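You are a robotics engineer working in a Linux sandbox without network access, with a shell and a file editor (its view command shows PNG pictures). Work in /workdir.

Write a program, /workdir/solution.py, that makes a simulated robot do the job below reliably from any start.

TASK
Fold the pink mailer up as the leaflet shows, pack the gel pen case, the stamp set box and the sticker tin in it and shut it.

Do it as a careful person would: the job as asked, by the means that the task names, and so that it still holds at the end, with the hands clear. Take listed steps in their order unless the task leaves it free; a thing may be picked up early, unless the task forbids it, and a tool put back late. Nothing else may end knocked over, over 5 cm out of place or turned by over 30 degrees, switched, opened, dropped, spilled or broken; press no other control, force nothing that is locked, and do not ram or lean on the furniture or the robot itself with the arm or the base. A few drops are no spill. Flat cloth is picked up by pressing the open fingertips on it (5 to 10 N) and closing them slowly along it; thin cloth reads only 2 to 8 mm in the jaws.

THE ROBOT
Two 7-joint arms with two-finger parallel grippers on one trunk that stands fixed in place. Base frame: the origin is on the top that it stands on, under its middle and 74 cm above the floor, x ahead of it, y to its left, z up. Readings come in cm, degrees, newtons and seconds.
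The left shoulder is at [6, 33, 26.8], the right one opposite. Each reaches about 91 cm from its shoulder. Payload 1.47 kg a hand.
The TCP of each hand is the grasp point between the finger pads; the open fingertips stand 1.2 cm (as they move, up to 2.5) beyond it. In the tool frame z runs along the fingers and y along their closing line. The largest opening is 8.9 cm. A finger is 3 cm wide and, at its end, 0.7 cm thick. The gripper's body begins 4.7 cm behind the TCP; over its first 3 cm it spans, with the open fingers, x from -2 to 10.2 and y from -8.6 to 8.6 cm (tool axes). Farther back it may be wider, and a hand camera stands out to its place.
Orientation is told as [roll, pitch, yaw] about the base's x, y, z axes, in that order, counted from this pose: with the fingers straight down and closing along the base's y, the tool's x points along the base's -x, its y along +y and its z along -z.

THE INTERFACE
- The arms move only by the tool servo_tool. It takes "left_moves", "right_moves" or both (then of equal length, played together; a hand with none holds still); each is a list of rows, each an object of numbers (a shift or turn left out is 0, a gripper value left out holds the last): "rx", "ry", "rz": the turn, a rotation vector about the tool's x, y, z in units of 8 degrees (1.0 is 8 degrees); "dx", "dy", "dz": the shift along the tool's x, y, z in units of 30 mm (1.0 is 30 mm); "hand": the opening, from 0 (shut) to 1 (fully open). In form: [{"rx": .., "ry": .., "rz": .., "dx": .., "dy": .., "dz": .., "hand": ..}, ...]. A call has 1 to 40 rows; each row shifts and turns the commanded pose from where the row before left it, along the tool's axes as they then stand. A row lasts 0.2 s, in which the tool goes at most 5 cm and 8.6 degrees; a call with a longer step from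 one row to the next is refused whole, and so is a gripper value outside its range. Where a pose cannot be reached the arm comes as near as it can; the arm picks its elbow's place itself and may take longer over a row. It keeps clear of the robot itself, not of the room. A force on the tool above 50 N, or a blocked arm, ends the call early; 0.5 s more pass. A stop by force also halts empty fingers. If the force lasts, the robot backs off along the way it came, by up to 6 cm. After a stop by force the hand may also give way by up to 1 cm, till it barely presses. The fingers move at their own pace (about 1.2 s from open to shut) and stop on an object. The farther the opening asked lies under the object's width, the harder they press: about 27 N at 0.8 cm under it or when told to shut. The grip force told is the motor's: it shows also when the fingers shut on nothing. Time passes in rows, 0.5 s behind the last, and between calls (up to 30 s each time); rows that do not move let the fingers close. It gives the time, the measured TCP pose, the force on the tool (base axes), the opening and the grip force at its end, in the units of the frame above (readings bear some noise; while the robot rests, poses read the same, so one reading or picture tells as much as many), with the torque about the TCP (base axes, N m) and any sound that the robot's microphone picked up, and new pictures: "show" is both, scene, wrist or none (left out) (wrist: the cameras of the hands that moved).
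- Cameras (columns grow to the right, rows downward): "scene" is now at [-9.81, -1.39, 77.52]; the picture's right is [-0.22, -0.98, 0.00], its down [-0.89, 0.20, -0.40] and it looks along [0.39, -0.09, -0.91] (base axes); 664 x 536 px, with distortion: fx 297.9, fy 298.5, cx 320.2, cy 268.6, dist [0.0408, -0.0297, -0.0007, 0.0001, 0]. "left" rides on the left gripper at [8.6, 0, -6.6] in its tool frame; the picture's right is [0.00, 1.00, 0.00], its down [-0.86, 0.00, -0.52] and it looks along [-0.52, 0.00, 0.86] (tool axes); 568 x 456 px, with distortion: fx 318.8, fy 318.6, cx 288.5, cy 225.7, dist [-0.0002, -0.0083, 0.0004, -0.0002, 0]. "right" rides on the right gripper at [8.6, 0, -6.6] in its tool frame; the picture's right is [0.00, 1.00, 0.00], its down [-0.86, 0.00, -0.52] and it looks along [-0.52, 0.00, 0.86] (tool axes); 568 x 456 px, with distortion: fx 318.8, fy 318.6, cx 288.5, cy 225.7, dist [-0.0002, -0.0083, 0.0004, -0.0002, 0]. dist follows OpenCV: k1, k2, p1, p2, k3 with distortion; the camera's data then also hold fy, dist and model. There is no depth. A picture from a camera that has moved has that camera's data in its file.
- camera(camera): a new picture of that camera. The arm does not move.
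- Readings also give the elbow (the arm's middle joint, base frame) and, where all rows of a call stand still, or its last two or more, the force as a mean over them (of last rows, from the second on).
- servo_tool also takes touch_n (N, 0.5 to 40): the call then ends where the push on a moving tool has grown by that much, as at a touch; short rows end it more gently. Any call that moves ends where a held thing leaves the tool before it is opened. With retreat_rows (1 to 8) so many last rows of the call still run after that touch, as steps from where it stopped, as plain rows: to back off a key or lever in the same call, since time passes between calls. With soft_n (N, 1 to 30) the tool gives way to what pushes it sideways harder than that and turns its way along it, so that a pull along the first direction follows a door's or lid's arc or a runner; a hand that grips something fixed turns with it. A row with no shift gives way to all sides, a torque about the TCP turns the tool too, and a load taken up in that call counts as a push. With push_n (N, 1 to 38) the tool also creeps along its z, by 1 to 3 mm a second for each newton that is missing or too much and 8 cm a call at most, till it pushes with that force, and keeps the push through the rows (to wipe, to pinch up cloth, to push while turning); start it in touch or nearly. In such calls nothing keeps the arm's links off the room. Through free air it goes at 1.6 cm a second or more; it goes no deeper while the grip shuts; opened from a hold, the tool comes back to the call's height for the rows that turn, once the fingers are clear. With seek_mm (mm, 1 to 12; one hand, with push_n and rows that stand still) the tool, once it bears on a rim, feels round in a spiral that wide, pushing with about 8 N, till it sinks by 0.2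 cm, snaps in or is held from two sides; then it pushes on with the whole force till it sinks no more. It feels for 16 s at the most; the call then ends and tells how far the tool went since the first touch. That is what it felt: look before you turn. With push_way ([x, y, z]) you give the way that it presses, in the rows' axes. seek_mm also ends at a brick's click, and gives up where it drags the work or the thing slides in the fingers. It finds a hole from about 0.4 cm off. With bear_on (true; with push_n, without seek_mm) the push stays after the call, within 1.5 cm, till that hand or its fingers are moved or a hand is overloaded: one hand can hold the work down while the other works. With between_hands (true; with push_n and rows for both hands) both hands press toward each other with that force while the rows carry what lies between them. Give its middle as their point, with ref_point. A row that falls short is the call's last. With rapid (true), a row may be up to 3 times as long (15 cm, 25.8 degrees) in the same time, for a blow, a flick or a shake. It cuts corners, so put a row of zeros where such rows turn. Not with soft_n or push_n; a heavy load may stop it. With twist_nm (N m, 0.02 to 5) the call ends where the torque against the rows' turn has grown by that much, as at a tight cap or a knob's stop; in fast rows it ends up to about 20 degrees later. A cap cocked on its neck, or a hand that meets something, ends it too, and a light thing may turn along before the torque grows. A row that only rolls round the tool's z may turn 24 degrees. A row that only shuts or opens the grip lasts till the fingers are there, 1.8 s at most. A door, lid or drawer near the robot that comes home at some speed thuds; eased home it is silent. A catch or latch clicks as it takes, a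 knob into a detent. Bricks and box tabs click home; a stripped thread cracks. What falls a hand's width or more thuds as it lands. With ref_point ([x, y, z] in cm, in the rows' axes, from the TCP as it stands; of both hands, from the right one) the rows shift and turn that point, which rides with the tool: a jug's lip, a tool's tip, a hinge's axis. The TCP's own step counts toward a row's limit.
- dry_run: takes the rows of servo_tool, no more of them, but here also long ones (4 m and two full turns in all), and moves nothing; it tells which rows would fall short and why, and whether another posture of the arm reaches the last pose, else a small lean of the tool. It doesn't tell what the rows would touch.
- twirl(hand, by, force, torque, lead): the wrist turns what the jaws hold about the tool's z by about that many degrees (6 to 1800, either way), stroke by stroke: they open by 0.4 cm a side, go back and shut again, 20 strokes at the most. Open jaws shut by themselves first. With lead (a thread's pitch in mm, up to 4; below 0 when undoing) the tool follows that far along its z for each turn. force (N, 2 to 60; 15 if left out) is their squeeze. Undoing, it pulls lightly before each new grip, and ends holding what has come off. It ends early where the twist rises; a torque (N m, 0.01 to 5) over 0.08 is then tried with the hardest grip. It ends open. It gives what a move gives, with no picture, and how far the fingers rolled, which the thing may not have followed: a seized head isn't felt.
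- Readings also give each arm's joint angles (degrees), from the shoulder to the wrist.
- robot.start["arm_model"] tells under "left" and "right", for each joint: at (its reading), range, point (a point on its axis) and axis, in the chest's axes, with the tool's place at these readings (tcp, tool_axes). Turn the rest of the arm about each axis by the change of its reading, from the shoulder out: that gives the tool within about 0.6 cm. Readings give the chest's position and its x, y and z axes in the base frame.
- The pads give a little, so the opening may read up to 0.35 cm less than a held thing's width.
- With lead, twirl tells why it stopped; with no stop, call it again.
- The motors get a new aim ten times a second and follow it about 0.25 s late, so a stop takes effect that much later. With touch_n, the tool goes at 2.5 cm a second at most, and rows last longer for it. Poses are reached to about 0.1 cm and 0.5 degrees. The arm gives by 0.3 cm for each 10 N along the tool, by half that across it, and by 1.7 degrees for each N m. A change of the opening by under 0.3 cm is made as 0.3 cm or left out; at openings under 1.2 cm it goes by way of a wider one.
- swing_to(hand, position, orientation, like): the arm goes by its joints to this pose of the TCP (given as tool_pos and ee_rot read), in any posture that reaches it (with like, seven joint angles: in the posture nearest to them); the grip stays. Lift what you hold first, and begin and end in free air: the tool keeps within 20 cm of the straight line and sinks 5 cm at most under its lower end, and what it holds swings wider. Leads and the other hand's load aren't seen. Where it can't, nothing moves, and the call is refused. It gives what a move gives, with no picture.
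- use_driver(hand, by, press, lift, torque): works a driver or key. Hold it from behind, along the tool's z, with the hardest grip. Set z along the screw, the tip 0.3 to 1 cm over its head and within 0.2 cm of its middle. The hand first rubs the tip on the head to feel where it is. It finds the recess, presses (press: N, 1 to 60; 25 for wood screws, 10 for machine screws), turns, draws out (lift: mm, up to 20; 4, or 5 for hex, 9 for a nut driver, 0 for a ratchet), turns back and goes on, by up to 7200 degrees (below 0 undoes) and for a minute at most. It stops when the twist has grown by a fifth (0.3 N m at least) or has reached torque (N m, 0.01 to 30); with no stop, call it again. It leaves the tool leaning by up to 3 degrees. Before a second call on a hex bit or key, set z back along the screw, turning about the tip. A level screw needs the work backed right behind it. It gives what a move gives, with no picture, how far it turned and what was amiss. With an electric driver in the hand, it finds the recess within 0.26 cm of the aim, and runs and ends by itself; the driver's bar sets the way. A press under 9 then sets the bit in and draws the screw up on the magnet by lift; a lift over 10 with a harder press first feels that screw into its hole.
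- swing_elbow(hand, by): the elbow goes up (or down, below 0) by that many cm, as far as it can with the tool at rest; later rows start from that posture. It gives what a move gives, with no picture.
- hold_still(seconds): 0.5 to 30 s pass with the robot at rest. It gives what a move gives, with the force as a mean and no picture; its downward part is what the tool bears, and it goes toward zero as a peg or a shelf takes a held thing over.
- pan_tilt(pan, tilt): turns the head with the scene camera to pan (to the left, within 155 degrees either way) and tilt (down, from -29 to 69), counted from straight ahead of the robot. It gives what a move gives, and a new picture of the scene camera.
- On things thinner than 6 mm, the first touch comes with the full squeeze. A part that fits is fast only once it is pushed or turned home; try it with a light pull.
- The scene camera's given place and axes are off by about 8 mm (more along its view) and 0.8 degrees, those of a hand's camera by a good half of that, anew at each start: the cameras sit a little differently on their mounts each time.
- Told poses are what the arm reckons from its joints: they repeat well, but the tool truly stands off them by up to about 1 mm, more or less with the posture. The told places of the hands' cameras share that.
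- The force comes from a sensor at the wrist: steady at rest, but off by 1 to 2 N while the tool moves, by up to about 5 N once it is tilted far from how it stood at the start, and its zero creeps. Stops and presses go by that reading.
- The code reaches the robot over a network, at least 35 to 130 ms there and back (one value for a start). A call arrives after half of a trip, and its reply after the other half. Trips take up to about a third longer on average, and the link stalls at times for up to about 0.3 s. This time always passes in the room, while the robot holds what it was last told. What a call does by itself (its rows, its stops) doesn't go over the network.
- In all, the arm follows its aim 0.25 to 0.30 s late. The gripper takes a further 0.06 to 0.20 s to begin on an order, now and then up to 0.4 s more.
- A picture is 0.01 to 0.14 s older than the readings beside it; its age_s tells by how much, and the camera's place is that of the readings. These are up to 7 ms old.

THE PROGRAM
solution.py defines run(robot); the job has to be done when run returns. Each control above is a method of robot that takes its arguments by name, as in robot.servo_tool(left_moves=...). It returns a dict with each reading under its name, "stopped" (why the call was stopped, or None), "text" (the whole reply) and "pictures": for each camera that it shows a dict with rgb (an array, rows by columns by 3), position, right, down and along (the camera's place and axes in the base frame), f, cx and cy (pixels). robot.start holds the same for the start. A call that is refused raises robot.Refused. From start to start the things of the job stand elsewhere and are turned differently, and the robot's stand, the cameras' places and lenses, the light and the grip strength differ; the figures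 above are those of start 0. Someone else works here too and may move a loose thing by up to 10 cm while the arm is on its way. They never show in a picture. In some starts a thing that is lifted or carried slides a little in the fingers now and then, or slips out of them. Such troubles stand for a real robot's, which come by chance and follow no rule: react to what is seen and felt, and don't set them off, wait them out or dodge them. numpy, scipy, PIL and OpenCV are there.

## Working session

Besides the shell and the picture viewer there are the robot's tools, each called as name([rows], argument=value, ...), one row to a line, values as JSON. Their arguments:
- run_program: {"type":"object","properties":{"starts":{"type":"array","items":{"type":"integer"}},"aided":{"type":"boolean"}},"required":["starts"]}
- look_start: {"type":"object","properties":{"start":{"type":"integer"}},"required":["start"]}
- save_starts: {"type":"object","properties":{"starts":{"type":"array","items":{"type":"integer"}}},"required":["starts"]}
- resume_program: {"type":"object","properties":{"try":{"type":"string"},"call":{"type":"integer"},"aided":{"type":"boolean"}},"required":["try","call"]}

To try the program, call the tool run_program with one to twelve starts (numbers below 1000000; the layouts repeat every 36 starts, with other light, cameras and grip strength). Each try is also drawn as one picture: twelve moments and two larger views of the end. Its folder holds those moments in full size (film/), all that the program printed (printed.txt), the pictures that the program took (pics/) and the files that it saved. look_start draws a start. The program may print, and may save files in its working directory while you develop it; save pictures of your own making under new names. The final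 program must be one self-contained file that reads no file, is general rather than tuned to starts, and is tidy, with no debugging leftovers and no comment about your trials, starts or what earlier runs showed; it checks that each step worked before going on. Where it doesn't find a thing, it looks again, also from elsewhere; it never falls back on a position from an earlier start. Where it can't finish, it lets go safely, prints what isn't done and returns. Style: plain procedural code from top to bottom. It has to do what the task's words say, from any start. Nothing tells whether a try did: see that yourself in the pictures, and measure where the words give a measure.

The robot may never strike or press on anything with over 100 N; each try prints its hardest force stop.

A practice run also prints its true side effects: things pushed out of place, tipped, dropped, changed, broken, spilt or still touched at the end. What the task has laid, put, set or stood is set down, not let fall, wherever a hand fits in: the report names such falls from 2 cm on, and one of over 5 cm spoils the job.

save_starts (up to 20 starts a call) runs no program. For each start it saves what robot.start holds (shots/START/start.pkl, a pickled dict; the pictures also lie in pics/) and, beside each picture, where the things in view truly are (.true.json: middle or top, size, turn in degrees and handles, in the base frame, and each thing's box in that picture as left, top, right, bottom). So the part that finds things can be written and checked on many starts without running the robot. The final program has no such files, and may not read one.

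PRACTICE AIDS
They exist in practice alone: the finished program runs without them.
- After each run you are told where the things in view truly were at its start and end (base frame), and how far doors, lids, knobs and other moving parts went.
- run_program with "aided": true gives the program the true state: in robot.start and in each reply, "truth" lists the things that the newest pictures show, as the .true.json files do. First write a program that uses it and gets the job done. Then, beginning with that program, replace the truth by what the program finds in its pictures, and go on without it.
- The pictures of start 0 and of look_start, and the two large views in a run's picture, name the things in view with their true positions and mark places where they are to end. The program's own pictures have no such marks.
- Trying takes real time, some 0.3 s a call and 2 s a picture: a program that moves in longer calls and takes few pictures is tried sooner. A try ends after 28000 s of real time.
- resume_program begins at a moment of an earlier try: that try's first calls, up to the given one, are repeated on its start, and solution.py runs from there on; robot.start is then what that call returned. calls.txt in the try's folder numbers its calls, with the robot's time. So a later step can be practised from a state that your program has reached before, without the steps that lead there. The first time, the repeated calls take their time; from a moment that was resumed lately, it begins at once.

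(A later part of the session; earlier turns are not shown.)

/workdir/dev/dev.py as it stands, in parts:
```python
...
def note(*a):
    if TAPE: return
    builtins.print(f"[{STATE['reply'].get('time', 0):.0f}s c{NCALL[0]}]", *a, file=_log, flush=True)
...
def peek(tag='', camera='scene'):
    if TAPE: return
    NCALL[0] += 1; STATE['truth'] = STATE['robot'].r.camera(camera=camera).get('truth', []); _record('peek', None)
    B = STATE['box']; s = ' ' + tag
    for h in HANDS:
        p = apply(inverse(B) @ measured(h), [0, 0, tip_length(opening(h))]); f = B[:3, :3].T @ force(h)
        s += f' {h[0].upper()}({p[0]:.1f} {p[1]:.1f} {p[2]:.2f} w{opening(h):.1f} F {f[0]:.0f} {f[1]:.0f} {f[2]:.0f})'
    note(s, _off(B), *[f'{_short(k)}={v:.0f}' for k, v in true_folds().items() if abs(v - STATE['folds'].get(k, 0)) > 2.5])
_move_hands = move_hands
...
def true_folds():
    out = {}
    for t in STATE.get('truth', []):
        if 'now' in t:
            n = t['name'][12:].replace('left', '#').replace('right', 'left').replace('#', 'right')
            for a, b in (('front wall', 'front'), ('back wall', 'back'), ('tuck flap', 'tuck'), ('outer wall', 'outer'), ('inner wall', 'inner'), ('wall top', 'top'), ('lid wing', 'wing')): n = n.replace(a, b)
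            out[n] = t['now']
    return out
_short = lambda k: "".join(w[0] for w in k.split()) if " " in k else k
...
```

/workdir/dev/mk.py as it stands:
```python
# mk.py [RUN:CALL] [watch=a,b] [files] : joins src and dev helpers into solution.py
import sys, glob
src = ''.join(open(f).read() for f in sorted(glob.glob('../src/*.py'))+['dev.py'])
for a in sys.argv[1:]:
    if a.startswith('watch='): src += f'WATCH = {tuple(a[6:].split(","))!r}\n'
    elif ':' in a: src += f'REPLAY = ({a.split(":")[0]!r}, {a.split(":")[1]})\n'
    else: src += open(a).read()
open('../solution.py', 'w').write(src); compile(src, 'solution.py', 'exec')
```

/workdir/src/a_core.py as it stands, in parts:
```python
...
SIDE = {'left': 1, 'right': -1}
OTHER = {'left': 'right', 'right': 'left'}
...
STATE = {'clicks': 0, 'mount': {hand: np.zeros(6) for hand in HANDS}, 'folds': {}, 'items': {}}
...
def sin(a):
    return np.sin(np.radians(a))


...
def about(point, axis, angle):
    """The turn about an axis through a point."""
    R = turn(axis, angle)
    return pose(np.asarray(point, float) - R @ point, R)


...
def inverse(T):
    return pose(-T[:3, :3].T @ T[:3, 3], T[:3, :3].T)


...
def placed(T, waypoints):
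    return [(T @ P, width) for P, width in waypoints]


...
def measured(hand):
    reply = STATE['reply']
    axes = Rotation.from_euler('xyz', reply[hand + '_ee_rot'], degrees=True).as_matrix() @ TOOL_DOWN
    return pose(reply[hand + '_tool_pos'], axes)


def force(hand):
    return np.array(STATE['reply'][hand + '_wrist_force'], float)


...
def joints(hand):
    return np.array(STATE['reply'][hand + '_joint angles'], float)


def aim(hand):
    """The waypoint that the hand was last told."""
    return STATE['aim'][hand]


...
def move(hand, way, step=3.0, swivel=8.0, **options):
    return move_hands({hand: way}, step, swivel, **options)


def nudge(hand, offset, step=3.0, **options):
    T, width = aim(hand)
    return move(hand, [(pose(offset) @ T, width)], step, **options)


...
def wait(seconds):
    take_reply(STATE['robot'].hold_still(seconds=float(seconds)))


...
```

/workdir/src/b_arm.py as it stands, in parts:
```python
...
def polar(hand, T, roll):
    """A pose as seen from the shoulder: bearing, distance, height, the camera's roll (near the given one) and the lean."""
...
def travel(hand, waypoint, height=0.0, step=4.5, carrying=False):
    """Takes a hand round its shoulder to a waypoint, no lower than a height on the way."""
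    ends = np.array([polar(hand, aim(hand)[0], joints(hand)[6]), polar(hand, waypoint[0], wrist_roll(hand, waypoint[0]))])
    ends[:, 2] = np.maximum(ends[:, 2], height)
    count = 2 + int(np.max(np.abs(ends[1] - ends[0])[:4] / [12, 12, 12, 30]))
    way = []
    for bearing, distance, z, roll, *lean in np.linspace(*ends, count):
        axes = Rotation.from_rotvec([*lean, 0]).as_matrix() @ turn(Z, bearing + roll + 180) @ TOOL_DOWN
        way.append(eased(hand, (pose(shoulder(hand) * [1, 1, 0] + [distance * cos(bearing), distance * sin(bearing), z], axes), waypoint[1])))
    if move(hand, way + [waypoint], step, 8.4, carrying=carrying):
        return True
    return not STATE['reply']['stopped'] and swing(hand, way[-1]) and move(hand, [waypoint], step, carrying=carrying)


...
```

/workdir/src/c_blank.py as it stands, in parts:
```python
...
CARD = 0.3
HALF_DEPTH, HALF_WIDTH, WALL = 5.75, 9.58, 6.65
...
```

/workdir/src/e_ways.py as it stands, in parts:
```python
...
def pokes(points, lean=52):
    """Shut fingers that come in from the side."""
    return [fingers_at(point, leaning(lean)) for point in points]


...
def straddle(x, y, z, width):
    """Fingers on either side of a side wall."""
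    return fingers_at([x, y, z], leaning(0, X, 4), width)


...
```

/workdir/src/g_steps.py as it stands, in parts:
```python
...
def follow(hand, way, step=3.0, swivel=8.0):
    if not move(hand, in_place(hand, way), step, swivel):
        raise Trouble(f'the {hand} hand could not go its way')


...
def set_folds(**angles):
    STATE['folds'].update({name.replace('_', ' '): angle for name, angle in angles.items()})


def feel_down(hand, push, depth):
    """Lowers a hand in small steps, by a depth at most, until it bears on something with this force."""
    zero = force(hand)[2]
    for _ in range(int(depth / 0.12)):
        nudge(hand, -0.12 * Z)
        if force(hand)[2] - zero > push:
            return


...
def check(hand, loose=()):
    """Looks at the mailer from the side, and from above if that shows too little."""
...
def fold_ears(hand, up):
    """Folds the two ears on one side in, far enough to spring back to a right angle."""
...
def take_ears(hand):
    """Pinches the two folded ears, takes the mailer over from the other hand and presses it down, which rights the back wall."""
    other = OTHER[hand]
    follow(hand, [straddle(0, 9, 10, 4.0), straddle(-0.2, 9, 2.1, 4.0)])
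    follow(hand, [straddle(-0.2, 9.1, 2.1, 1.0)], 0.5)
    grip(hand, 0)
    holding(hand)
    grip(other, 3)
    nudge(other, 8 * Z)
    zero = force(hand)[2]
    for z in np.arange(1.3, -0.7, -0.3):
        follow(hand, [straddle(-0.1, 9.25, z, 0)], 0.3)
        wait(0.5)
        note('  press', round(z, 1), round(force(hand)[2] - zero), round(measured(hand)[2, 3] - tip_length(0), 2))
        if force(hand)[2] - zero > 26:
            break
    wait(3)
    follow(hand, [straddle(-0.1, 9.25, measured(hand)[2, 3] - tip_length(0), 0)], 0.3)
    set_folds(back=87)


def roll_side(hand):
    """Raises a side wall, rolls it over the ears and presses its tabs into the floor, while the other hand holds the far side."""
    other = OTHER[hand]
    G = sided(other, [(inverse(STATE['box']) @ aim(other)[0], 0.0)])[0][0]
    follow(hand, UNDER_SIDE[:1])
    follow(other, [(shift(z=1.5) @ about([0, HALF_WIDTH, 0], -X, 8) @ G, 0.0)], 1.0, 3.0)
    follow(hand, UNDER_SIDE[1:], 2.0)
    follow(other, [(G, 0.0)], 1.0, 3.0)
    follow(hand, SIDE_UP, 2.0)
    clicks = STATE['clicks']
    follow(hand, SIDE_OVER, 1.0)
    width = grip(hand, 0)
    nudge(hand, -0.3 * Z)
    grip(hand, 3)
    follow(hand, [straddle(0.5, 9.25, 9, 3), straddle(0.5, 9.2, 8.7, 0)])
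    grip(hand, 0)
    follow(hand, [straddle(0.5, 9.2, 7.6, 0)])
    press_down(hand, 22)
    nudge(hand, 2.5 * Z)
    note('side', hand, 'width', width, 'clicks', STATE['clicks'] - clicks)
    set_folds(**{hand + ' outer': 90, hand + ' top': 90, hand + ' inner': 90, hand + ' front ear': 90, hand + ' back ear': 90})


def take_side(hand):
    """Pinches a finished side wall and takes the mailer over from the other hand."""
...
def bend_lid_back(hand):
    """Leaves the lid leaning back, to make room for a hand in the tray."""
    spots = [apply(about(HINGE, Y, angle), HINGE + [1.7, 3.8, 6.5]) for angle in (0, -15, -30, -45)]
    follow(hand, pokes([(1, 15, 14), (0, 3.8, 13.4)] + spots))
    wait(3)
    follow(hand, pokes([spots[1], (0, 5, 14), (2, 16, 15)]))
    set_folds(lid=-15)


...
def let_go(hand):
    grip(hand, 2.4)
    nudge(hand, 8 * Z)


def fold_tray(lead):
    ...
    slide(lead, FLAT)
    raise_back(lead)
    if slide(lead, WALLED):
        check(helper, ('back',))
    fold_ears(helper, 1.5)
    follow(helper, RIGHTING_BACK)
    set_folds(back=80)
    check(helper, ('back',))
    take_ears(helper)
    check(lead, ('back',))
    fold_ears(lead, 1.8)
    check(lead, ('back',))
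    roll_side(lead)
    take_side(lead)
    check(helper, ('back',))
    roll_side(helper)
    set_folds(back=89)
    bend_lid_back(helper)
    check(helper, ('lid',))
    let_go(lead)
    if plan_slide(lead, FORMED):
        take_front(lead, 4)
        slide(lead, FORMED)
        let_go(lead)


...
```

```bash
cd /workdir/dev; python3 - <<'E'
p='../src/b_arm.py'; s=open(p).read()
s=s.replace("polar(hand, aim(hand)[0], joints(hand)[6])","polar(hand, aim(hand)[0], SIDE[hand] * joints(hand)[6])")
open(p,'w').write(s)
p='../src/g_steps.py'; s=open(p).read()
a=s.index("    zero = force(hand)[2]\n    for z in np.arange(1.3"); b=s.index("def roll_side")
s=s[:a]+'''    right_back_wall(hand)


def right_back_wall(hand):
    """Presses the pinched ears down; the back ear takes its wall along."""
    zero, goal = force(hand)[2], measured(hand)[2, 3] - HALF_DEPTH * sin(88 - STATE['folds']['back'])
    for _ in range(5):
        over = measured(hand)[2, 3] - goal
        if over < 0.12 or force(hand)[2] - zero > 30:
            break
        nudge(hand, -min(over, 0.8) * Z, 0.3)
    wait(1)
    note('  pressed', round(force(hand)[2] - zero), round(measured(hand)[2, 3] - goal, 2))
    nudge(hand, (measured(hand)[2, 3] - aim(hand)[0][2, 3] - 0.05) * Z, 0.3)
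    set_folds(back=88)


'''+s[b:]
s=s.replace("""    check(lead, ('back',))
    fold_ears(lead, 1.8)
    check(lead, ('back',))
    roll_side(lead)
    take_side(lead)
    check(helper, ('back',))
    roll_side(helper)
    set_folds(back=89)
    bend_lid_back(helper)
    check(helper, ('lid',))
    let_go(lead)
""","""    check(lead, ('back',))
    bend_lid_back(lead)
    check(lead, ('lid',))
    fold_ears(lead, 1.8)
    check(lead, ('lid',))
    roll_side(lead)
    set_folds(back=89)
    take_side(lead)
    check(helper, ('lid',))
    roll_side(helper)
    check(helper, ('lid',))
    let_go(lead)
""")
s=s.replace("""    follow(hand, pokes([(1, 15, 14), (0, 3.8, 13.4)] + spots))""","""    follow(hand, pokes([(1, 15, 14), (0, 3.8, 13.4)] + spots))""")
open(p,'w').write(s)
E
python3 mk.py 050:64 watch=bend_lid_back,roll_side
```

```text
(no output)
```

resume_program(try="050_start37", call=64, aided=true)

```text
start 37: the program crashed; ended at 135 s after 0 calls; force stops 0; side effects: order box front is still touched; picture: runs/051_start37/film.png
truly, at the start (base frame, cm): pink mailer middle [34.3, -18.9, 0.2], turned 84.0 degrees; gel pen case middle [21.3, 22.8, 1.4], turned 74.0 degrees; pink mailer inside top [33.9, -18.8, 0.3], turned 84.0 degrees; stamp set box middle [29.5, 20.4, 1.5], turned 74.0 degrees; sticker tin middle [37.6, 18.1, 1.4], turned 74.0 degrees; order board middle [29.5, 20.4, 0.3], turned 74.0 degrees; pink mailer right inner wall middle [36.6, 1.2, 0.2], turned to 0.0 degrees (shut 90.0, open 0.0); pink mailer right outer wall middle [35.8, -6.0, 0.2], turned to -0.0 degrees (shut 90.0, open 0.0); pink mailer right front ear middle [44.5, -8.2, 0.2], turned to -0.0 degrees (shut 90.0, open 0.0); pink mailer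 right wall top middle [36.2, -2.4, 0.2], turned to 0.0 degrees (shut 90.0, open 0.0); pink mailer front wall middle [43.3, -19.9, 0.2], turned to 0.0 degrees (shut 90.0, open 0.0); pink mailer right back ear middle [26.7, -6.2, 0.2], turned to 0.0 degrees (shut 90.0, open 0.0); pink mailer back wall middle [25.2, -17.9, 0.2], turned to -0.0 degrees (shut 90.0, open 0.0); pink mailer right lid wing middle [17.6, -6.0, 0.2], turned to 0.0 degrees (shut 90.0, open 0.0); pink mailer left front ear middle [41.9, -31.6, 0.2], turned to -0.0 degrees (shut 90.0, open 0.0); pink mailer left outer wall middle [32.8, -31.8, 0.2], turned to -0.0 degrees (shut 90.0, open 0.0)
truly, at the end (base frame, cm): pink mailer middle [40.4, -19.4, 0.2], turned 90.0 degrees; gel pen case middle [21.3, 22.8, 1.4], turned 74.0 degrees; pink mailer inside top [40.0, -19.4, 0.3], turned 90.0 degrees; stamp set box middle [29.5, 20.4, 1.5], turned 74.0 degrees; sticker tin middle [37.6, 18.1, 1.4], turned 74.0 degrees; pink mailer front wall middle [46.2, -19.5, 3.5], turned to 89.7 degrees (shut 90.0, open 0.0); pink mailer left front ear middle [46.1, -31.3, 3.4], turned to -0.0 degrees (shut 90.0, open 0.0); pink mailer left outer wall middle [40.3, -32.4, 0.2], turned to 0.7 degrees (shut 90.0, open 0.0); pink mailer back wall middle [34.0, -19.4, 3.5], turned to 78.4 degrees (shut 90.0, open 0.0); pink mailer right front ear middle [43.7, -10.4, 3.4], turned to 94.0 degrees (shut 90.0, open 0.0); pink mailer left back ear middle [33.9, -31.2, 3.3], turned to 0.1 degrees (shut 90.0, open 0.0); pink mailer left wall top middle [40.2, -36.1, 0.2], turned to -0.0 degrees (shut 90.0, open 0.0); pink mailer lid middle [32.3, -19.4, 12.2], turned to 1.3 degrees (shut 90.0, open 0.0); pink mailer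 right back ear middle [36.6, -10.2, 3.9], turned to 91.2 degrees (shut 90.0, open 0.0); pink mailer left lid wing middle [32.2, -30.3, 12.2], turned to 0.1 degrees (shut 90.0, open 0.0); pink mailer left inner wall middle [40.2, -39.7, 0.3], turned to -0.0 degrees (shut 90.0, open 0.0)
truly, parts that move: pink mailer right inner wall turns from 90 (shut) to 0 (open) degrees: 0 at the start, 0 to 0 on the way, 0 at the end; pink mailer right outer wall turns from 90 (shut) to 0 (open) degrees: -0 at the start, -0.3 to 0.6 on the way, -0 at the end; pink mailer right front ear turns from 90 (shut) to 0 (open) degrees: -0 at the start, -0 to 164.8 on the way, 94 at the end; pink mailer right wall top turns from 90 (shut) to 0 (open) degrees: 0 at the start, 0 to 0 on the way, 0 at the end; pink mailer front wall turns from 90 (shut) to 0 (open) degrees: 0 at the start, -41.8 to 89.7 on the way, 89.7 at the end; pink mailer right back ear turns from 90 (shut) to 0 (open) degrees: 0 at the start, 0 to 159.8 on the way, 91.2 at the end; pink mailer back wall turns from 90 (shut) to 0 (open) degrees: -0 at the start, -0 to 136.7 on the way, 78.4 at the end; pink mailer right lid wing turns from 90 (shut) to 0 (open) degrees: 0 at the start, 0 to 1.5 on the way, 1.5 at the end
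Traceback (most recent call last):
  File "solution.py", line 1425, in run
    fold_tray(lead)
    ~~~~~~~~~^^^^^^
  File "solution.py", line 1277, in fold_tray
    check(helper, ('back',))
    ~~~~~^^^^^^^^^^^^^^^^^^^
  File "solution.py", line 1134, in check
    if not look(hand, loose):
           ~~~~^^^^^^^^^^^^^
  File "solution.py", line 1517, in look
    before = STATE['box']; ok = _look(hand, loose, picture); d = inverse(before) @ STATE['box']; tf = true_folds()
                                ~~~~~^^^^^^^^^^^^^^^^^^^^^^
  File "solution.py", line 1032, in look
    picture = picture or take_picture(hand)
                         ~~~~~~~~~~~~^^^^^^
  File "solution.py", line 1509, in take_picture
    p = _take(hand); q = {k: v for k, v in p.items() if k not in ('rgb', 'red', 'blue', 'light', 'pink', 'free')}
  File "solution.py", line 449, in take_picture
    picture = dict(STATE['robot'].camera(camera=hand)['pictures'][hand], hand=hand)
                   ~~~~~~~~~~~~~~~~~~~~~^^^^^^^^^^^^^
  File "solution.py", line 1459, in g
    if not TAPE: builtins.print('--- live', NCALL[0], out if isinstance(out, str) else out['time'], s.r.start['time'], file=_log, flush=True)
                                                                                       ~~~^^^^^^^^
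KeyError: 'time'
```

```bash
cd /workdir; cat runs/051*/log.txt | cut -c1-170
```

```text
(no output)
```

```bash
cd /workdir/dev; sed -i "s/out if isinstance(out, str) else out\['time'\], s.r.start\['time'\]/STATE['reply']['time'], s.r.start.get('time')/" dev.py; python3 mk.py 050:64 watch=bend_lid_back,roll_side
```

```text
(no output)
```

resume_program(try="050_start37", call=64, aided=true)

```text
start 37: the program ran to its end; ended at 259 s after 115 calls; force stops 1, the hardest at 73 N; side effects: order box right front ear is still touched; order box right back ear is still touched; order box left inner is still touched; picture: runs/052_start37/film.png
truly, at the start (base frame, cm): pink mailer middle [34.3, -18.9, 0.2], turned 84.0 degrees; gel pen case middle [21.3, 22.8, 1.4], turned 74.0 degrees; pink mailer inside top [33.9, -18.8, 0.3], turned 84.0 degrees; stamp set box middle [29.5, 20.4, 1.5], turned 74.0 degrees; sticker tin middle [37.6, 18.1, 1.4], turned 74.0 degrees; order board middle [29.5, 20.4, 0.3], turned 74.0 degrees; pink mailer right inner wall middle [36.6, 1.2, 0.2], turned to 0.0 degrees (shut 90.0, open 0.0); pink mailer right outer wall middle [35.8, -6.0, 0.2], turned to -0.0 degrees (shut 90.0, open 0.0); pink mailer right front ear middle [44.5, -8.2, 0.2], turned to -0.0 degrees (shut 90.0, open 0.0); pink mailer right wall top middle [36.2, -2.4, 0.2], turned to 0.0 degrees (shut 90.0, open 0.0); pink mailer front wall middle [43.3, -19.9, 0.2], turned to 0.0 degrees (shut 90.0, open 0.0); pink mailer right back ear middle [26.7, -6.2, 0.2], turned to 0.0 degrees (shut 90.0, open 0.0); pink mailer back wall middle [25.2, -17.9, 0.2], turned to -0.0 degrees (shut 90.0, open 0.0); pink mailer right lid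 wing middle [17.6, -6.0, 0.2], turned to 0.0 degrees (shut 90.0, open 0.0); pink mailer left front ear middle [41.9, -31.6, 0.2], turned to -0.0 degrees (shut 90.0, open 0.0); pink mailer left outer wall middle [32.8, -31.8, 0.2], turned to -0.0 degrees (shut 90.0, open 0.0)
truly, at the end (base frame, cm): pink mailer middle [40.5, -19.6, 0.2], turned 91.0 degrees; gel pen case middle [21.3, 22.8, 1.4], turned 74.0 degrees; pink mailer inside top [40.1, -19.6, 0.3], turned 91.0 degrees; stamp set box middle [29.5, 20.4, 1.5], turned 74.0 degrees; sticker tin middle [37.6, 18.1, 1.4], turned 74.0 degrees; pink mailer left inner wall middle [40.7, -28.2, 6.9], turned to 16.2 degrees (shut 90.0, open 0.0); pink mailer right front ear middle [43.5, -10.3, 3.3], turned to 89.7 degrees (shut 90.0, open 0.0); pink mailer right back ear middle [37.1, -10.4, 3.4], turned to 89.3 degrees (shut 90.0, open 0.0); pink mailer left wall top middle [40.8, -31.8, 6.3], turned to 92.4 degrees (shut 90.0, open 0.0); pink mailer right outer wall middle [40.2, -6.7, 0.2], turned to 0.4 degrees (shut 90.0, open 0.0); pink mailer left outer wall middle [40.8, -30.7, 3.2], turned to 64.1 degrees (shut 90.0, open 0.0); pink mailer left front ear middle [43.9, -28.8, 3.3], turned to 89.4 degrees (shut 90.0, open 0.0); pink mailer left back ear middle [37.5, -28.9, 3.4], turned to 90.0 degrees (shut 90.0, open 0.0); pink mailer right wall top middle [40.1, -3.0, 0.2], turned to 0.6 degrees (shut 90.0, open 0.0); pink mailer left lid wing middle [33.6, -30.7, 12.3], turned to -0.2 degrees (shut 90.0, open 0.0); pink mailer front wall middle [46.2, -19.5, 3.5], turned to 90.8 degrees (shut 90.0, open 0.0)
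truly, parts that move: pink mailer right inner wall turns from 90 (shut) to 0 (open) degrees: 0 at the start, 0 to 0.5 on the way, 0.5 at the end; pink mailer right outer wall turns from 90 (shut) to 0 (open) degrees: -0 at the start, -0 to 1.7 on the way, 0.4 at the end; pink mailer right front ear turns from 90 (shut) to 0 (open) degrees: -0 at the start, -0 to 94 on the way, 89.7 at the end; pink mailer right wall top turns from 90 (shut) to 0 (open) degrees: 0 at the start, 0 to 0.6 on the way, 0.6 at the end; pink mailer front wall turns from 90 (shut) to 0 (open) degrees: 0 at the start, 0 to 92.4 on the way, 90.8 at the end; pink mailer right back ear turns from 90 (shut) to 0 (open) degrees: 0 at the start, 0 to 91.2 on the way, 89.3 at the end; pink mailer back wall turns from 90 (shut) to 0 (open) degrees: -0 at the start, -0 to 89.9 on the way, 89.1 at the end; pink mailer right lid wing turns from 90 (shut) to 0 (open) degrees: 0 at the start, 0 to 1.5 on the way, 1.4 at the end
Not done: the right hand could not go its way
```

```bash
cd /workdir; cat runs/052*/log.txt | cut -c1-170
```

```text
--- live 64 135.1 135.2
[135s c64] look l ok 0.88 moved(-0.0 0.1 -0) back=79 | true (-0.1 0.0 z0.2 y1 t0) back=78
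[135s c64] == take_ears left
[164s c74]   pressed 21 -0.18
[170s c77] look r ok 0.94 moved(-0.2 -0.3 -0) back=92 | true (-0.2 0.1 z0.2 y0 t0) back=90
[170s c77] == bend_lid_back right
[171s c79]   L(0.1 9.3 0.95 w0.3 F -1 1 6) R(1.1 -15.0 13.99 w0.0 F 3 -1 1) (-0.2 0.1 z0.2 y0 t0)
[172s c81]   L(0.1 9.3 0.95 w0.3 F -0 1 6) R(-0.0 -3.8 13.36 w0.0 F 3 -0 1) (-0.2 0.1 z0.2 y0 t0)
[174s c83]   L(0.1 9.3 0.95 w0.3 F -1 1 6) R(-4.1 -3.7 13.39 w0.0 F 3 -1 1) (-0.2 0.1 z0.2 y0 t0)
[174s c85]   L(-0.0 9.2 0.93 w0.3 F -1 -0 5) R(-5.7 -3.8 13.58 w0.0 F 5 1 1) (-0.4 -0.0 z0.2 y-1 t0) lid=-8
[175s c87]   L(-0.1 9.1 1.06 w0.4 F -2 -2 7) R(-7.4 -3.7 13.34 w0.0 F 6 1 1) (-0.7 -0.1 z0.2 y-3 t1) lid=-17 back=89
[176s c89]   L(-0.1 9.0 1.10 w0.4 F -2 -2 7) R(-9.1 -3.8 12.74 w0.0 F 7 1 2) (-0.7 -0.1 z0.2 y-3 t1) lid=-31 back=88
[181s c92]   L(-0.1 9.2 1.01 w0.3 F -2 0 7) R(-5.8 -3.7 13.52 w0.0 F 3 -1 1) (-0.5 0.1 z0.2 y-1 t0) lid=-14 back=88
[182s c94]   L(-0.1 9.2 1.01 w0.3 F -2 1 8) R(0.1 -5.0 13.90 w0.0 F 3 -1 1) (-0.5 0.1 z0.2 y-1 t0) lid=-14 back=88
[183s c96]   L(-0.1 9.2 1.01 w0.3 F -2 1 7) R(2.0 -16.0 14.89 w0.0 F 3 -1 1) (-0.5 0.1 z0.2 y-1 t0) back=88 lid=-14
[185s c98] look r ok 0.92 moved(-0.3 -0.0 -1) lid=-20 | true (-0.1 0.1 z0.2 y0 t0) lid=-14
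[185s c98] == fold_ears right
[204s c105] look r ok 0.86 moved(0.2 -0.0 1) lid=-16 | true (-0.1 0.2 z0.2 y1 t0) lid=-12
[204s c105] == roll_side right
[206s c107]   L(0.1 9.4 0.90 w0.3 F -1 1 5) R(0.6 -25.9 10.99 w0.0 F 3 -0 1) (-0.1 0.2 z0.2 y1 t0) back=90 lid=-12
[207s c109]   L(0.1 9.5 2.21 w0.3 F 0 0 0) R(0.6 -25.9 10.97 w0.0 F 3 -0 1) (-0.0 0.2 z2.6 y1 t7) back=90 lid=-12
[209s c111]   L(0.1 9.5 2.23 w0.3 F 0 0 -0) R(0.6 -24.9 2.74 w0.0 F 3 -0 1) (-0.0 0.2 z2.7 y1 t7) back=90
[210s c113]   L(0.1 9.5 2.24 w0.3 F 0 1 0) R(0.6 -21.6 2.75 w0.0 F 3 -1 1) (-0.0 0.3 z2.7 y1 t7) back=90
[211s c115]   L(0.1 9.3 0.91 w0.3 F -1 1 4) R(0.6 -21.6 2.68 w0.0 F 3 -1 0) (-0.0 0.1 z0.3 y1 t1) ri=7 rt=8 ro=14 back=89
[213s c117]   L(0.1 9.3 0.91 w0.3 F -0 1 3) R(0.5 -21.2 4.76 w1.0 F 3 -1 0) (-0.0 0.1 z0.3 y1 t1) ri=8 rt=9 back=89 ro=23
[214s c119]   L(0.1 9.3 0.91 w0.3 F -0 1 4) R(0.5 -19.8 7.16 w2.0 F 2 -1 -0) (-0.0 0.1 z0.3 y1 t1) ri=7 rt=8 back=89 ro=37
[215s c121]   L(0.1 9.3 0.91 w0.3 F -0 0 4) R(0.5 -17.9 9.01 w3.0 F 3 -1 0) (-0.0 0.1 z0.3 y1 t1) ri=6 rt=7 back=89 ro=52
[216s c123]   L(0.1 9.4 0.91 w0.3 F 0 0 4) R(0.5 -15.4 10.14 w3.9 F 3 -1 1) (-0.0 0.1 z0.2 y1 t1) ri=6 rt=6 ro=67 back=89
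[217s c125]   L(0.1 9.4 0.90 w0.3 F -0 1 4) R(0.5 -12.6 10.49 w5.0 F 3 -1 1) (-0.0 0.1 z0.2 y1 t0) ri=5 rt=6 ro=81
[218s c127]   L(0.1 9.4 0.90 w0.3 F -1 1 5) R(0.5 -10.9 9.35 w5.0 F 3 -1 2) (-0.0 0.1 z0.2 y1 t0) ri=6 rt=7 ro=90
[220s c129]   L(0.1 9.4 0.90 w0.3 F -0 1 5) R(0.5 -9.6 8.78 w4.7 F 4 -2 2) (-0.0 0.1 z0.2 y1 t0) ri=14 rt=25 ro=90
[221s c131]   L(0.1 9.4 0.90 w0.3 F -0 1 4) R(0.5 -8.8 8.04 w4.7 F 3 -2 2) (-0.0 0.1 z0.2 y1 t0) rt=48 ri=13 ro=90
[222s c133]   L(0.1 9.4 0.90 w0.3 F -1 1 4) R(0.6 -8.7 6.74 w4.5 F 0 -0 5) (-0.0 0.1 z0.2 y1 t0) rt=78 ri=14 ro=88
[223s c135]   L(0.1 9.2 0.92 w0.3 F 2 -3 2) R(0.9 -8.1 6.58 w4.7 F -2 11 16) (0.1 -0.2 z0.2 y2 t0) rt=77 lfe=89 ri=17 lbe=88 ro=88
[225s c137]   L(0.1 9.3 0.90 w0.3 F 0 -1 4) R(0.8 -8.4 4.55 w4.2 F 1 -3 8) (0.1 -0.1 z0.2 y1 t0) rt=79 ri=13 lfe=89 lbe=89 ro=88
[226s c139]   L(0.2 9.5 0.95 w0.3 F 1 0 5) R(0.9 -8.3 2.79 w4.1 F 2 -5 10) (0.1 0.1 z0.2 y1 t0) rt=87 ro=90 ri=17 back=89
[232s c141]   L(0.2 9.5 0.95 w0.3 F 0 2 6) R(0.8 -8.5 2.69 w3.6 F -1 -8 11) (0.1 0.3 z0.2 y1 t0) rt=94 ro=90 ri=12
[233s c143]   L(0.2 9.5 0.95 w0.3 F -0 2 6) R(0.8 -8.6 2.68 w3.5 F 1 -5 9) (0.1 0.3 z0.2 y1 t0) rt=96 ro=90 ri=11
[234s c145]   L(0.2 9.5 0.95 w0.3 F -0 2 6) R(0.8 -8.6 2.69 w3.5 F 0 -3 10) (0.1 0.3 z0.2 y1 t0) rt=96 ro=90 ri=11
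[235s c147]   L(0.2 9.5 0.95 w0.3 F 0 2 6) R(0.8 -8.6 2.69 w3.5 F 0 -0 8) (0.1 0.3 z0.2 y1 t0) rt=96 ro=89 ri=11
[236s c149]   L(0.2 9.5 0.95 w0.3 F 0 2 6) R(0.8 -8.7 2.69 w3.5 F 0 -0 9) (0.1 0.3 z0.2 y1 t0) rt=97 ro=89 ri=11
[237s c151]   L(0.2 9.5 0.95 w0.3 F 0 1 6) R(0.8 -8.8 2.69 w3.5 F 3 3 8) (0.1 0.3 z0.2 y1 t0) ro=88 rt=97 ri=11
[237s c153]   L(0.2 9.5 0.95 w0.3 F 1 1 5) R(0.8 -8.8 2.69 w3.5 F 2 5 8) (0.1 0.2 z0.2 y1 t0) ro=88 rt=97 ri=11
[238s c155]   L(0.1 9.4 0.93 w0.3 F 0 0 5) R(0.8 -8.9 2.67 w3.5 F 1 5 8) (-0.0 0.1 z0.2 y1 t0) ro=88 rt=97 rfe=89 ri=11
[245s c158]   L(0.1 9.4 0.93 w0.3 F 0 1 6) R(0.8 -8.9 2.66 w3.5 F -4 5 17) (-0.0 0.1 z0.2 y1 t0) ro=88 rt=97 rfe=89 ri=12
[248s c160] stopped: stopped in row 3 (right hand): the held thing left the tool; the commanded pose is now the measured one
[249s c162]   L(0.0 9.5 0.93 w0.3 F 1 1 1) R(0.5 -9.2 8.93 w3.0 F 0 -0 -0) (-0.1 0.2 z0.2 y1 t0) ri=10 rt=70 ro=74 rfe=89
[249s c163]   L(0.0 9.5 0.93 w0.3 F 1 1 1) R(0.5 -9.2 8.93 w3.0 F 0 -0 -0) (-0.1 0.2 z0.2 y1 t0) ri=10 rt=70 ro=74 rfe=89
[250s c165]   L(0.0 9.4 0.93 w0.3 F 0 0 0) R(0.5 -9.2 8.69 w0.0 F 1 -0 0) (-0.1 0.1 z0.2 y1 t0) ri=12 rt=77 rfe=89 ro=61
[252s c168]   L(0.0 9.4 0.93 w0.3 F 0 1 1) R(0.4 -9.2 7.54 w0.0 F 0 -0 0) (-0.1 0.1 z0.2 y1 t0) ri=14 rt=90 rfe=89 ro=58
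[253s c170]   L(0.0 9.4 0.94 w0.3 F -1 1 2) R(0.5 -9.2 7.05 w0.0 F -1 0 4) (-0.0 0.1 z0.2 y1 t0) ri=16 rt=96 rfe=89 ro=57
[254s c172]   L(0.0 9.4 0.94 w0.3 F 0 -0 0) R(0.6 -9.2 6.98 w0.0 F -5 -1 16) (-0.0 0.1 z0.2 y2 t0) ri=16 rt=96 ro=57
[254s c174]   L(0.0 9.4 0.94 w0.3 F 2 -1 -0) R(0.6 -9.2 6.97 w0.0 F -8 -1 22) (-0.0 0.1 z0.2 y2 t0) ri=16 rt=96 ro=56
[256s c176]   L(0.0 9.4 0.95 w0.3 F -0 1 1) R(0.5 -9.2 8.56 w0.0 F -0 -0 0) (-0.0 0.1 z0.2 y1 t0) ri=13 rt=78 ro=60
[256s c176] side right width 3.45 clicks 0
[256s c176] == take_side right
[259s c179] stopped: stopped in row 3 (right hand): the force on the tool passed its limit at 73 N (the readings are from after the stop); the commanded pose is now the m
[259s c179] TROUBLE the right hand could not go its way
```

```bash
cd /workdir/dev; python3 - <<'E'
p='dev.py'; s=open(p).read()
s=s.replace("if abs(v - STATE['folds'].get(k, 0)) > 2.5])","if abs(v - STATE['folds'].get(k, 0)) > 2.5 or k in ('front', 'back')])")
s=s.replace("f'{_short(k)}={v:.0f}' for k, v in true_folds().items()","f'{_short(k)}={v:.{1 if k in (\"front\", \"back\") else 0}f}' for k, v in sorted(true_folds().items())")
open(p,'w').write(s)
p='../src/g_steps.py'; s=open(p).read()
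s=s.replace("""    other = OTHER[hand]
    follow(hand, [straddle(0, 9, 10, 4.0), straddle(-0.2, 9, 2.1, 4.0)])
    follow(hand, [straddle(-0.2, 9.1, 2.1, 1.0)], 0.5)
""","""    other = OTHER[hand]
    hinge = STATE['box'] @ about([HALF_DEPTH, 0, CARD / 2], Y, 90 - STATE['folds']['back']) @ inverse(STATE['box'])
    move(other, placed(hinge, [aim(other)]), 1.0, 4.0)
    follow(hand, [straddle(0, 9, 10, 4.0), straddle(0, 9, 2.0, 4.0)])
    follow(hand, [straddle(0, 9.1, 2.0, 1.0)], 0.5)
""")
s=s.replace("sin(88 - STATE['folds']['back'])","sin(87 - STATE['folds']['back'])").replace("    set_folds(back=88)","    set_folds(back=87, front=87)")
s=s.replace("        nudge(hand, -min(over, 0.8) * Z, 0.3)","        nudge(hand, -min(over, 0.5) * Z, 0.3)")
s=s.replace("""    take_ears(helper)
    check(lead, ('back',))""","""    take_ears(helper)
    check(lead, ('back', 'front'))""")
open(p,'w').write(s)
E
python3 mk.py 050:64 watch=take_ears,roll_side
```

```text
(no output)
```

resume_program(try="050_start37", call=64, aided=true)

```text
start 37: the program ran to its end; ended at 415 s after 244 calls; force stops 0; side effects: order box front is still touched; picture: runs/053_start37/film.png
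truly, at the start (base frame, cm): pink mailer middle [34.3, -18.9, 0.2], turned 84.0 degrees; gel pen case middle [21.3, 22.8, 1.4], turned 74.0 degrees; pink mailer inside top [33.9, -18.8, 0.3], turned 84.0 degrees; stamp set box middle [29.5, 20.4, 1.5], turned 74.0 degrees; sticker tin middle [37.6, 18.1, 1.4], turned 74.0 degrees; order board middle [29.5, 20.4, 0.3], turned 74.0 degrees; pink mailer right inner wall middle [36.6, 1.2, 0.2], turned to 0.0 degrees (shut 90.0, open 0.0); pink mailer right outer wall middle [35.8, -6.0, 0.2], turned to -0.0 degrees (shut 90.0, open 0.0); pink mailer right front ear middle [44.5, -8.2, 0.2], turned to -0.0 degrees (shut 90.0, open 0.0); pink mailer right wall top middle [36.2, -2.4, 0.2], turned to 0.0 degrees (shut 90.0, open 0.0); pink mailer front wall middle [43.3, -19.9, 0.2], turned to 0.0 degrees (shut 90.0, open 0.0); pink mailer right back ear middle [26.7, -6.2, 0.2], turned to 0.0 degrees (shut 90.0, open 0.0); pink mailer back wall middle [25.2, -17.9, 0.2], turned to -0.0 degrees (shut 90.0, open 0.0); pink mailer right lid wing middle [17.6, -6.0, 0.2], turned to 0.0 degrees (shut 90.0, open 0.0); pink mailer left front ear middle [41.9, -31.6, 0.2], turned to -0.0 degrees (shut 90.0, open 0.0); pink mailer left outer wall middle [32.8, -31.8, 0.2], turned to -0.0 degrees (shut 90.0, open 0.0)
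truly, at the end (base frame, cm): pink mailer middle [37.1, -19.7, 1.5], turned 86.0 degrees; gel pen case middle [38.3, -19.7, 2.2], turned 86.0 degrees; pink mailer inside top [36.7, -19.7, 1.7], turned 86.0 degrees; stamp set box middle [38.1, -19.8, 3.9], turned 87.0 degrees; sticker tin middle [36.0, 18.9, 1.4], turned 74.0 degrees; pink mailer front wall middle [43.5, -20.2, 3.3], turned to 89.2 degrees (shut 90.0, open 0.0); pink mailer left wall top middle [38.0, -29.1, 8.0], turned to 86.6 degrees (shut 90.0, open 0.0); pink mailer left inner wall middle [37.3, -28.7, 4.8], turned to 92.8 degrees (shut 90.0, open 0.0); pink mailer left outer wall middle [37.2, -29.4, 4.7], turned to 89.6 degrees (shut 90.0, open 0.0); pink mailer left back ear middle [34.1, -28.8, 5.4], turned to 89.5 degrees (shut 90.0, open 0.0); pink mailer back wall middle [32.2, -19.4, 6.1], turned to 89.0 degrees (shut 90.0, open 0.0); pink mailer lid middle [33.2, -19.5, 14.9], turned to -10.4 degrees (shut 90.0, open 0.0); pink mailer right wall top middle [39.3, -10.6, 8.0], turned to 89.5 degrees (shut 90.0, open 0.0); pink mailer right front ear middle [41.6, -10.8, 3.9], turned to 89.5 degrees (shut 90.0, open 0.0); pink mailer right inner wall middle [38.5, -10.9, 4.8], turned to 89.9 degrees (shut 90.0, open 0.0); pink mailer right outer wall middle [38.5, -10.2, 4.8], turned to 89.6 degrees (shut 90.0, open 0.0)
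truly, parts that move: pink mailer right inner wall turns from 90 (shut) to 0 (open) degrees: 0 at the start, 0 to 100 on the way, 89.9 at the end; pink mailer right outer wall turns from 90 (shut) to 0 (open) degrees: -0 at the start, -0 to 90.4 on the way, 89.6 at the end; pink mailer right front ear turns from 90 (shut) to 0 (open) degrees: -0 at the start, -0 to 94 on the way, 89.5 at the end; pink mailer right wall top turns from 90 (shut) to 0 (open) degrees: 0 at the start, 0 to 98.6 on the way, 89.5 at the end; pink mailer front wall turns from 90 (shut) to 0 (open) degrees: 0 at the start, 0 to 89.7 on the way, 89.2 at the end; pink mailer right back ear turns from 90 (shut) to 0 (open) degrees: 0 at the start, 0 to 93 on the way, 89.5 at the end; pink mailer back wall turns from 90 (shut) to 0 (open) degrees: -0 at the start, -0 to 89.1 on the way, 89 at the end; pink mailer right lid wing turns from 90 (shut) to 0 (open) degrees: 0 at the start, 0 to 1.4 on the way, 1.1 at the end
Not done: the right hand could not go its way
```

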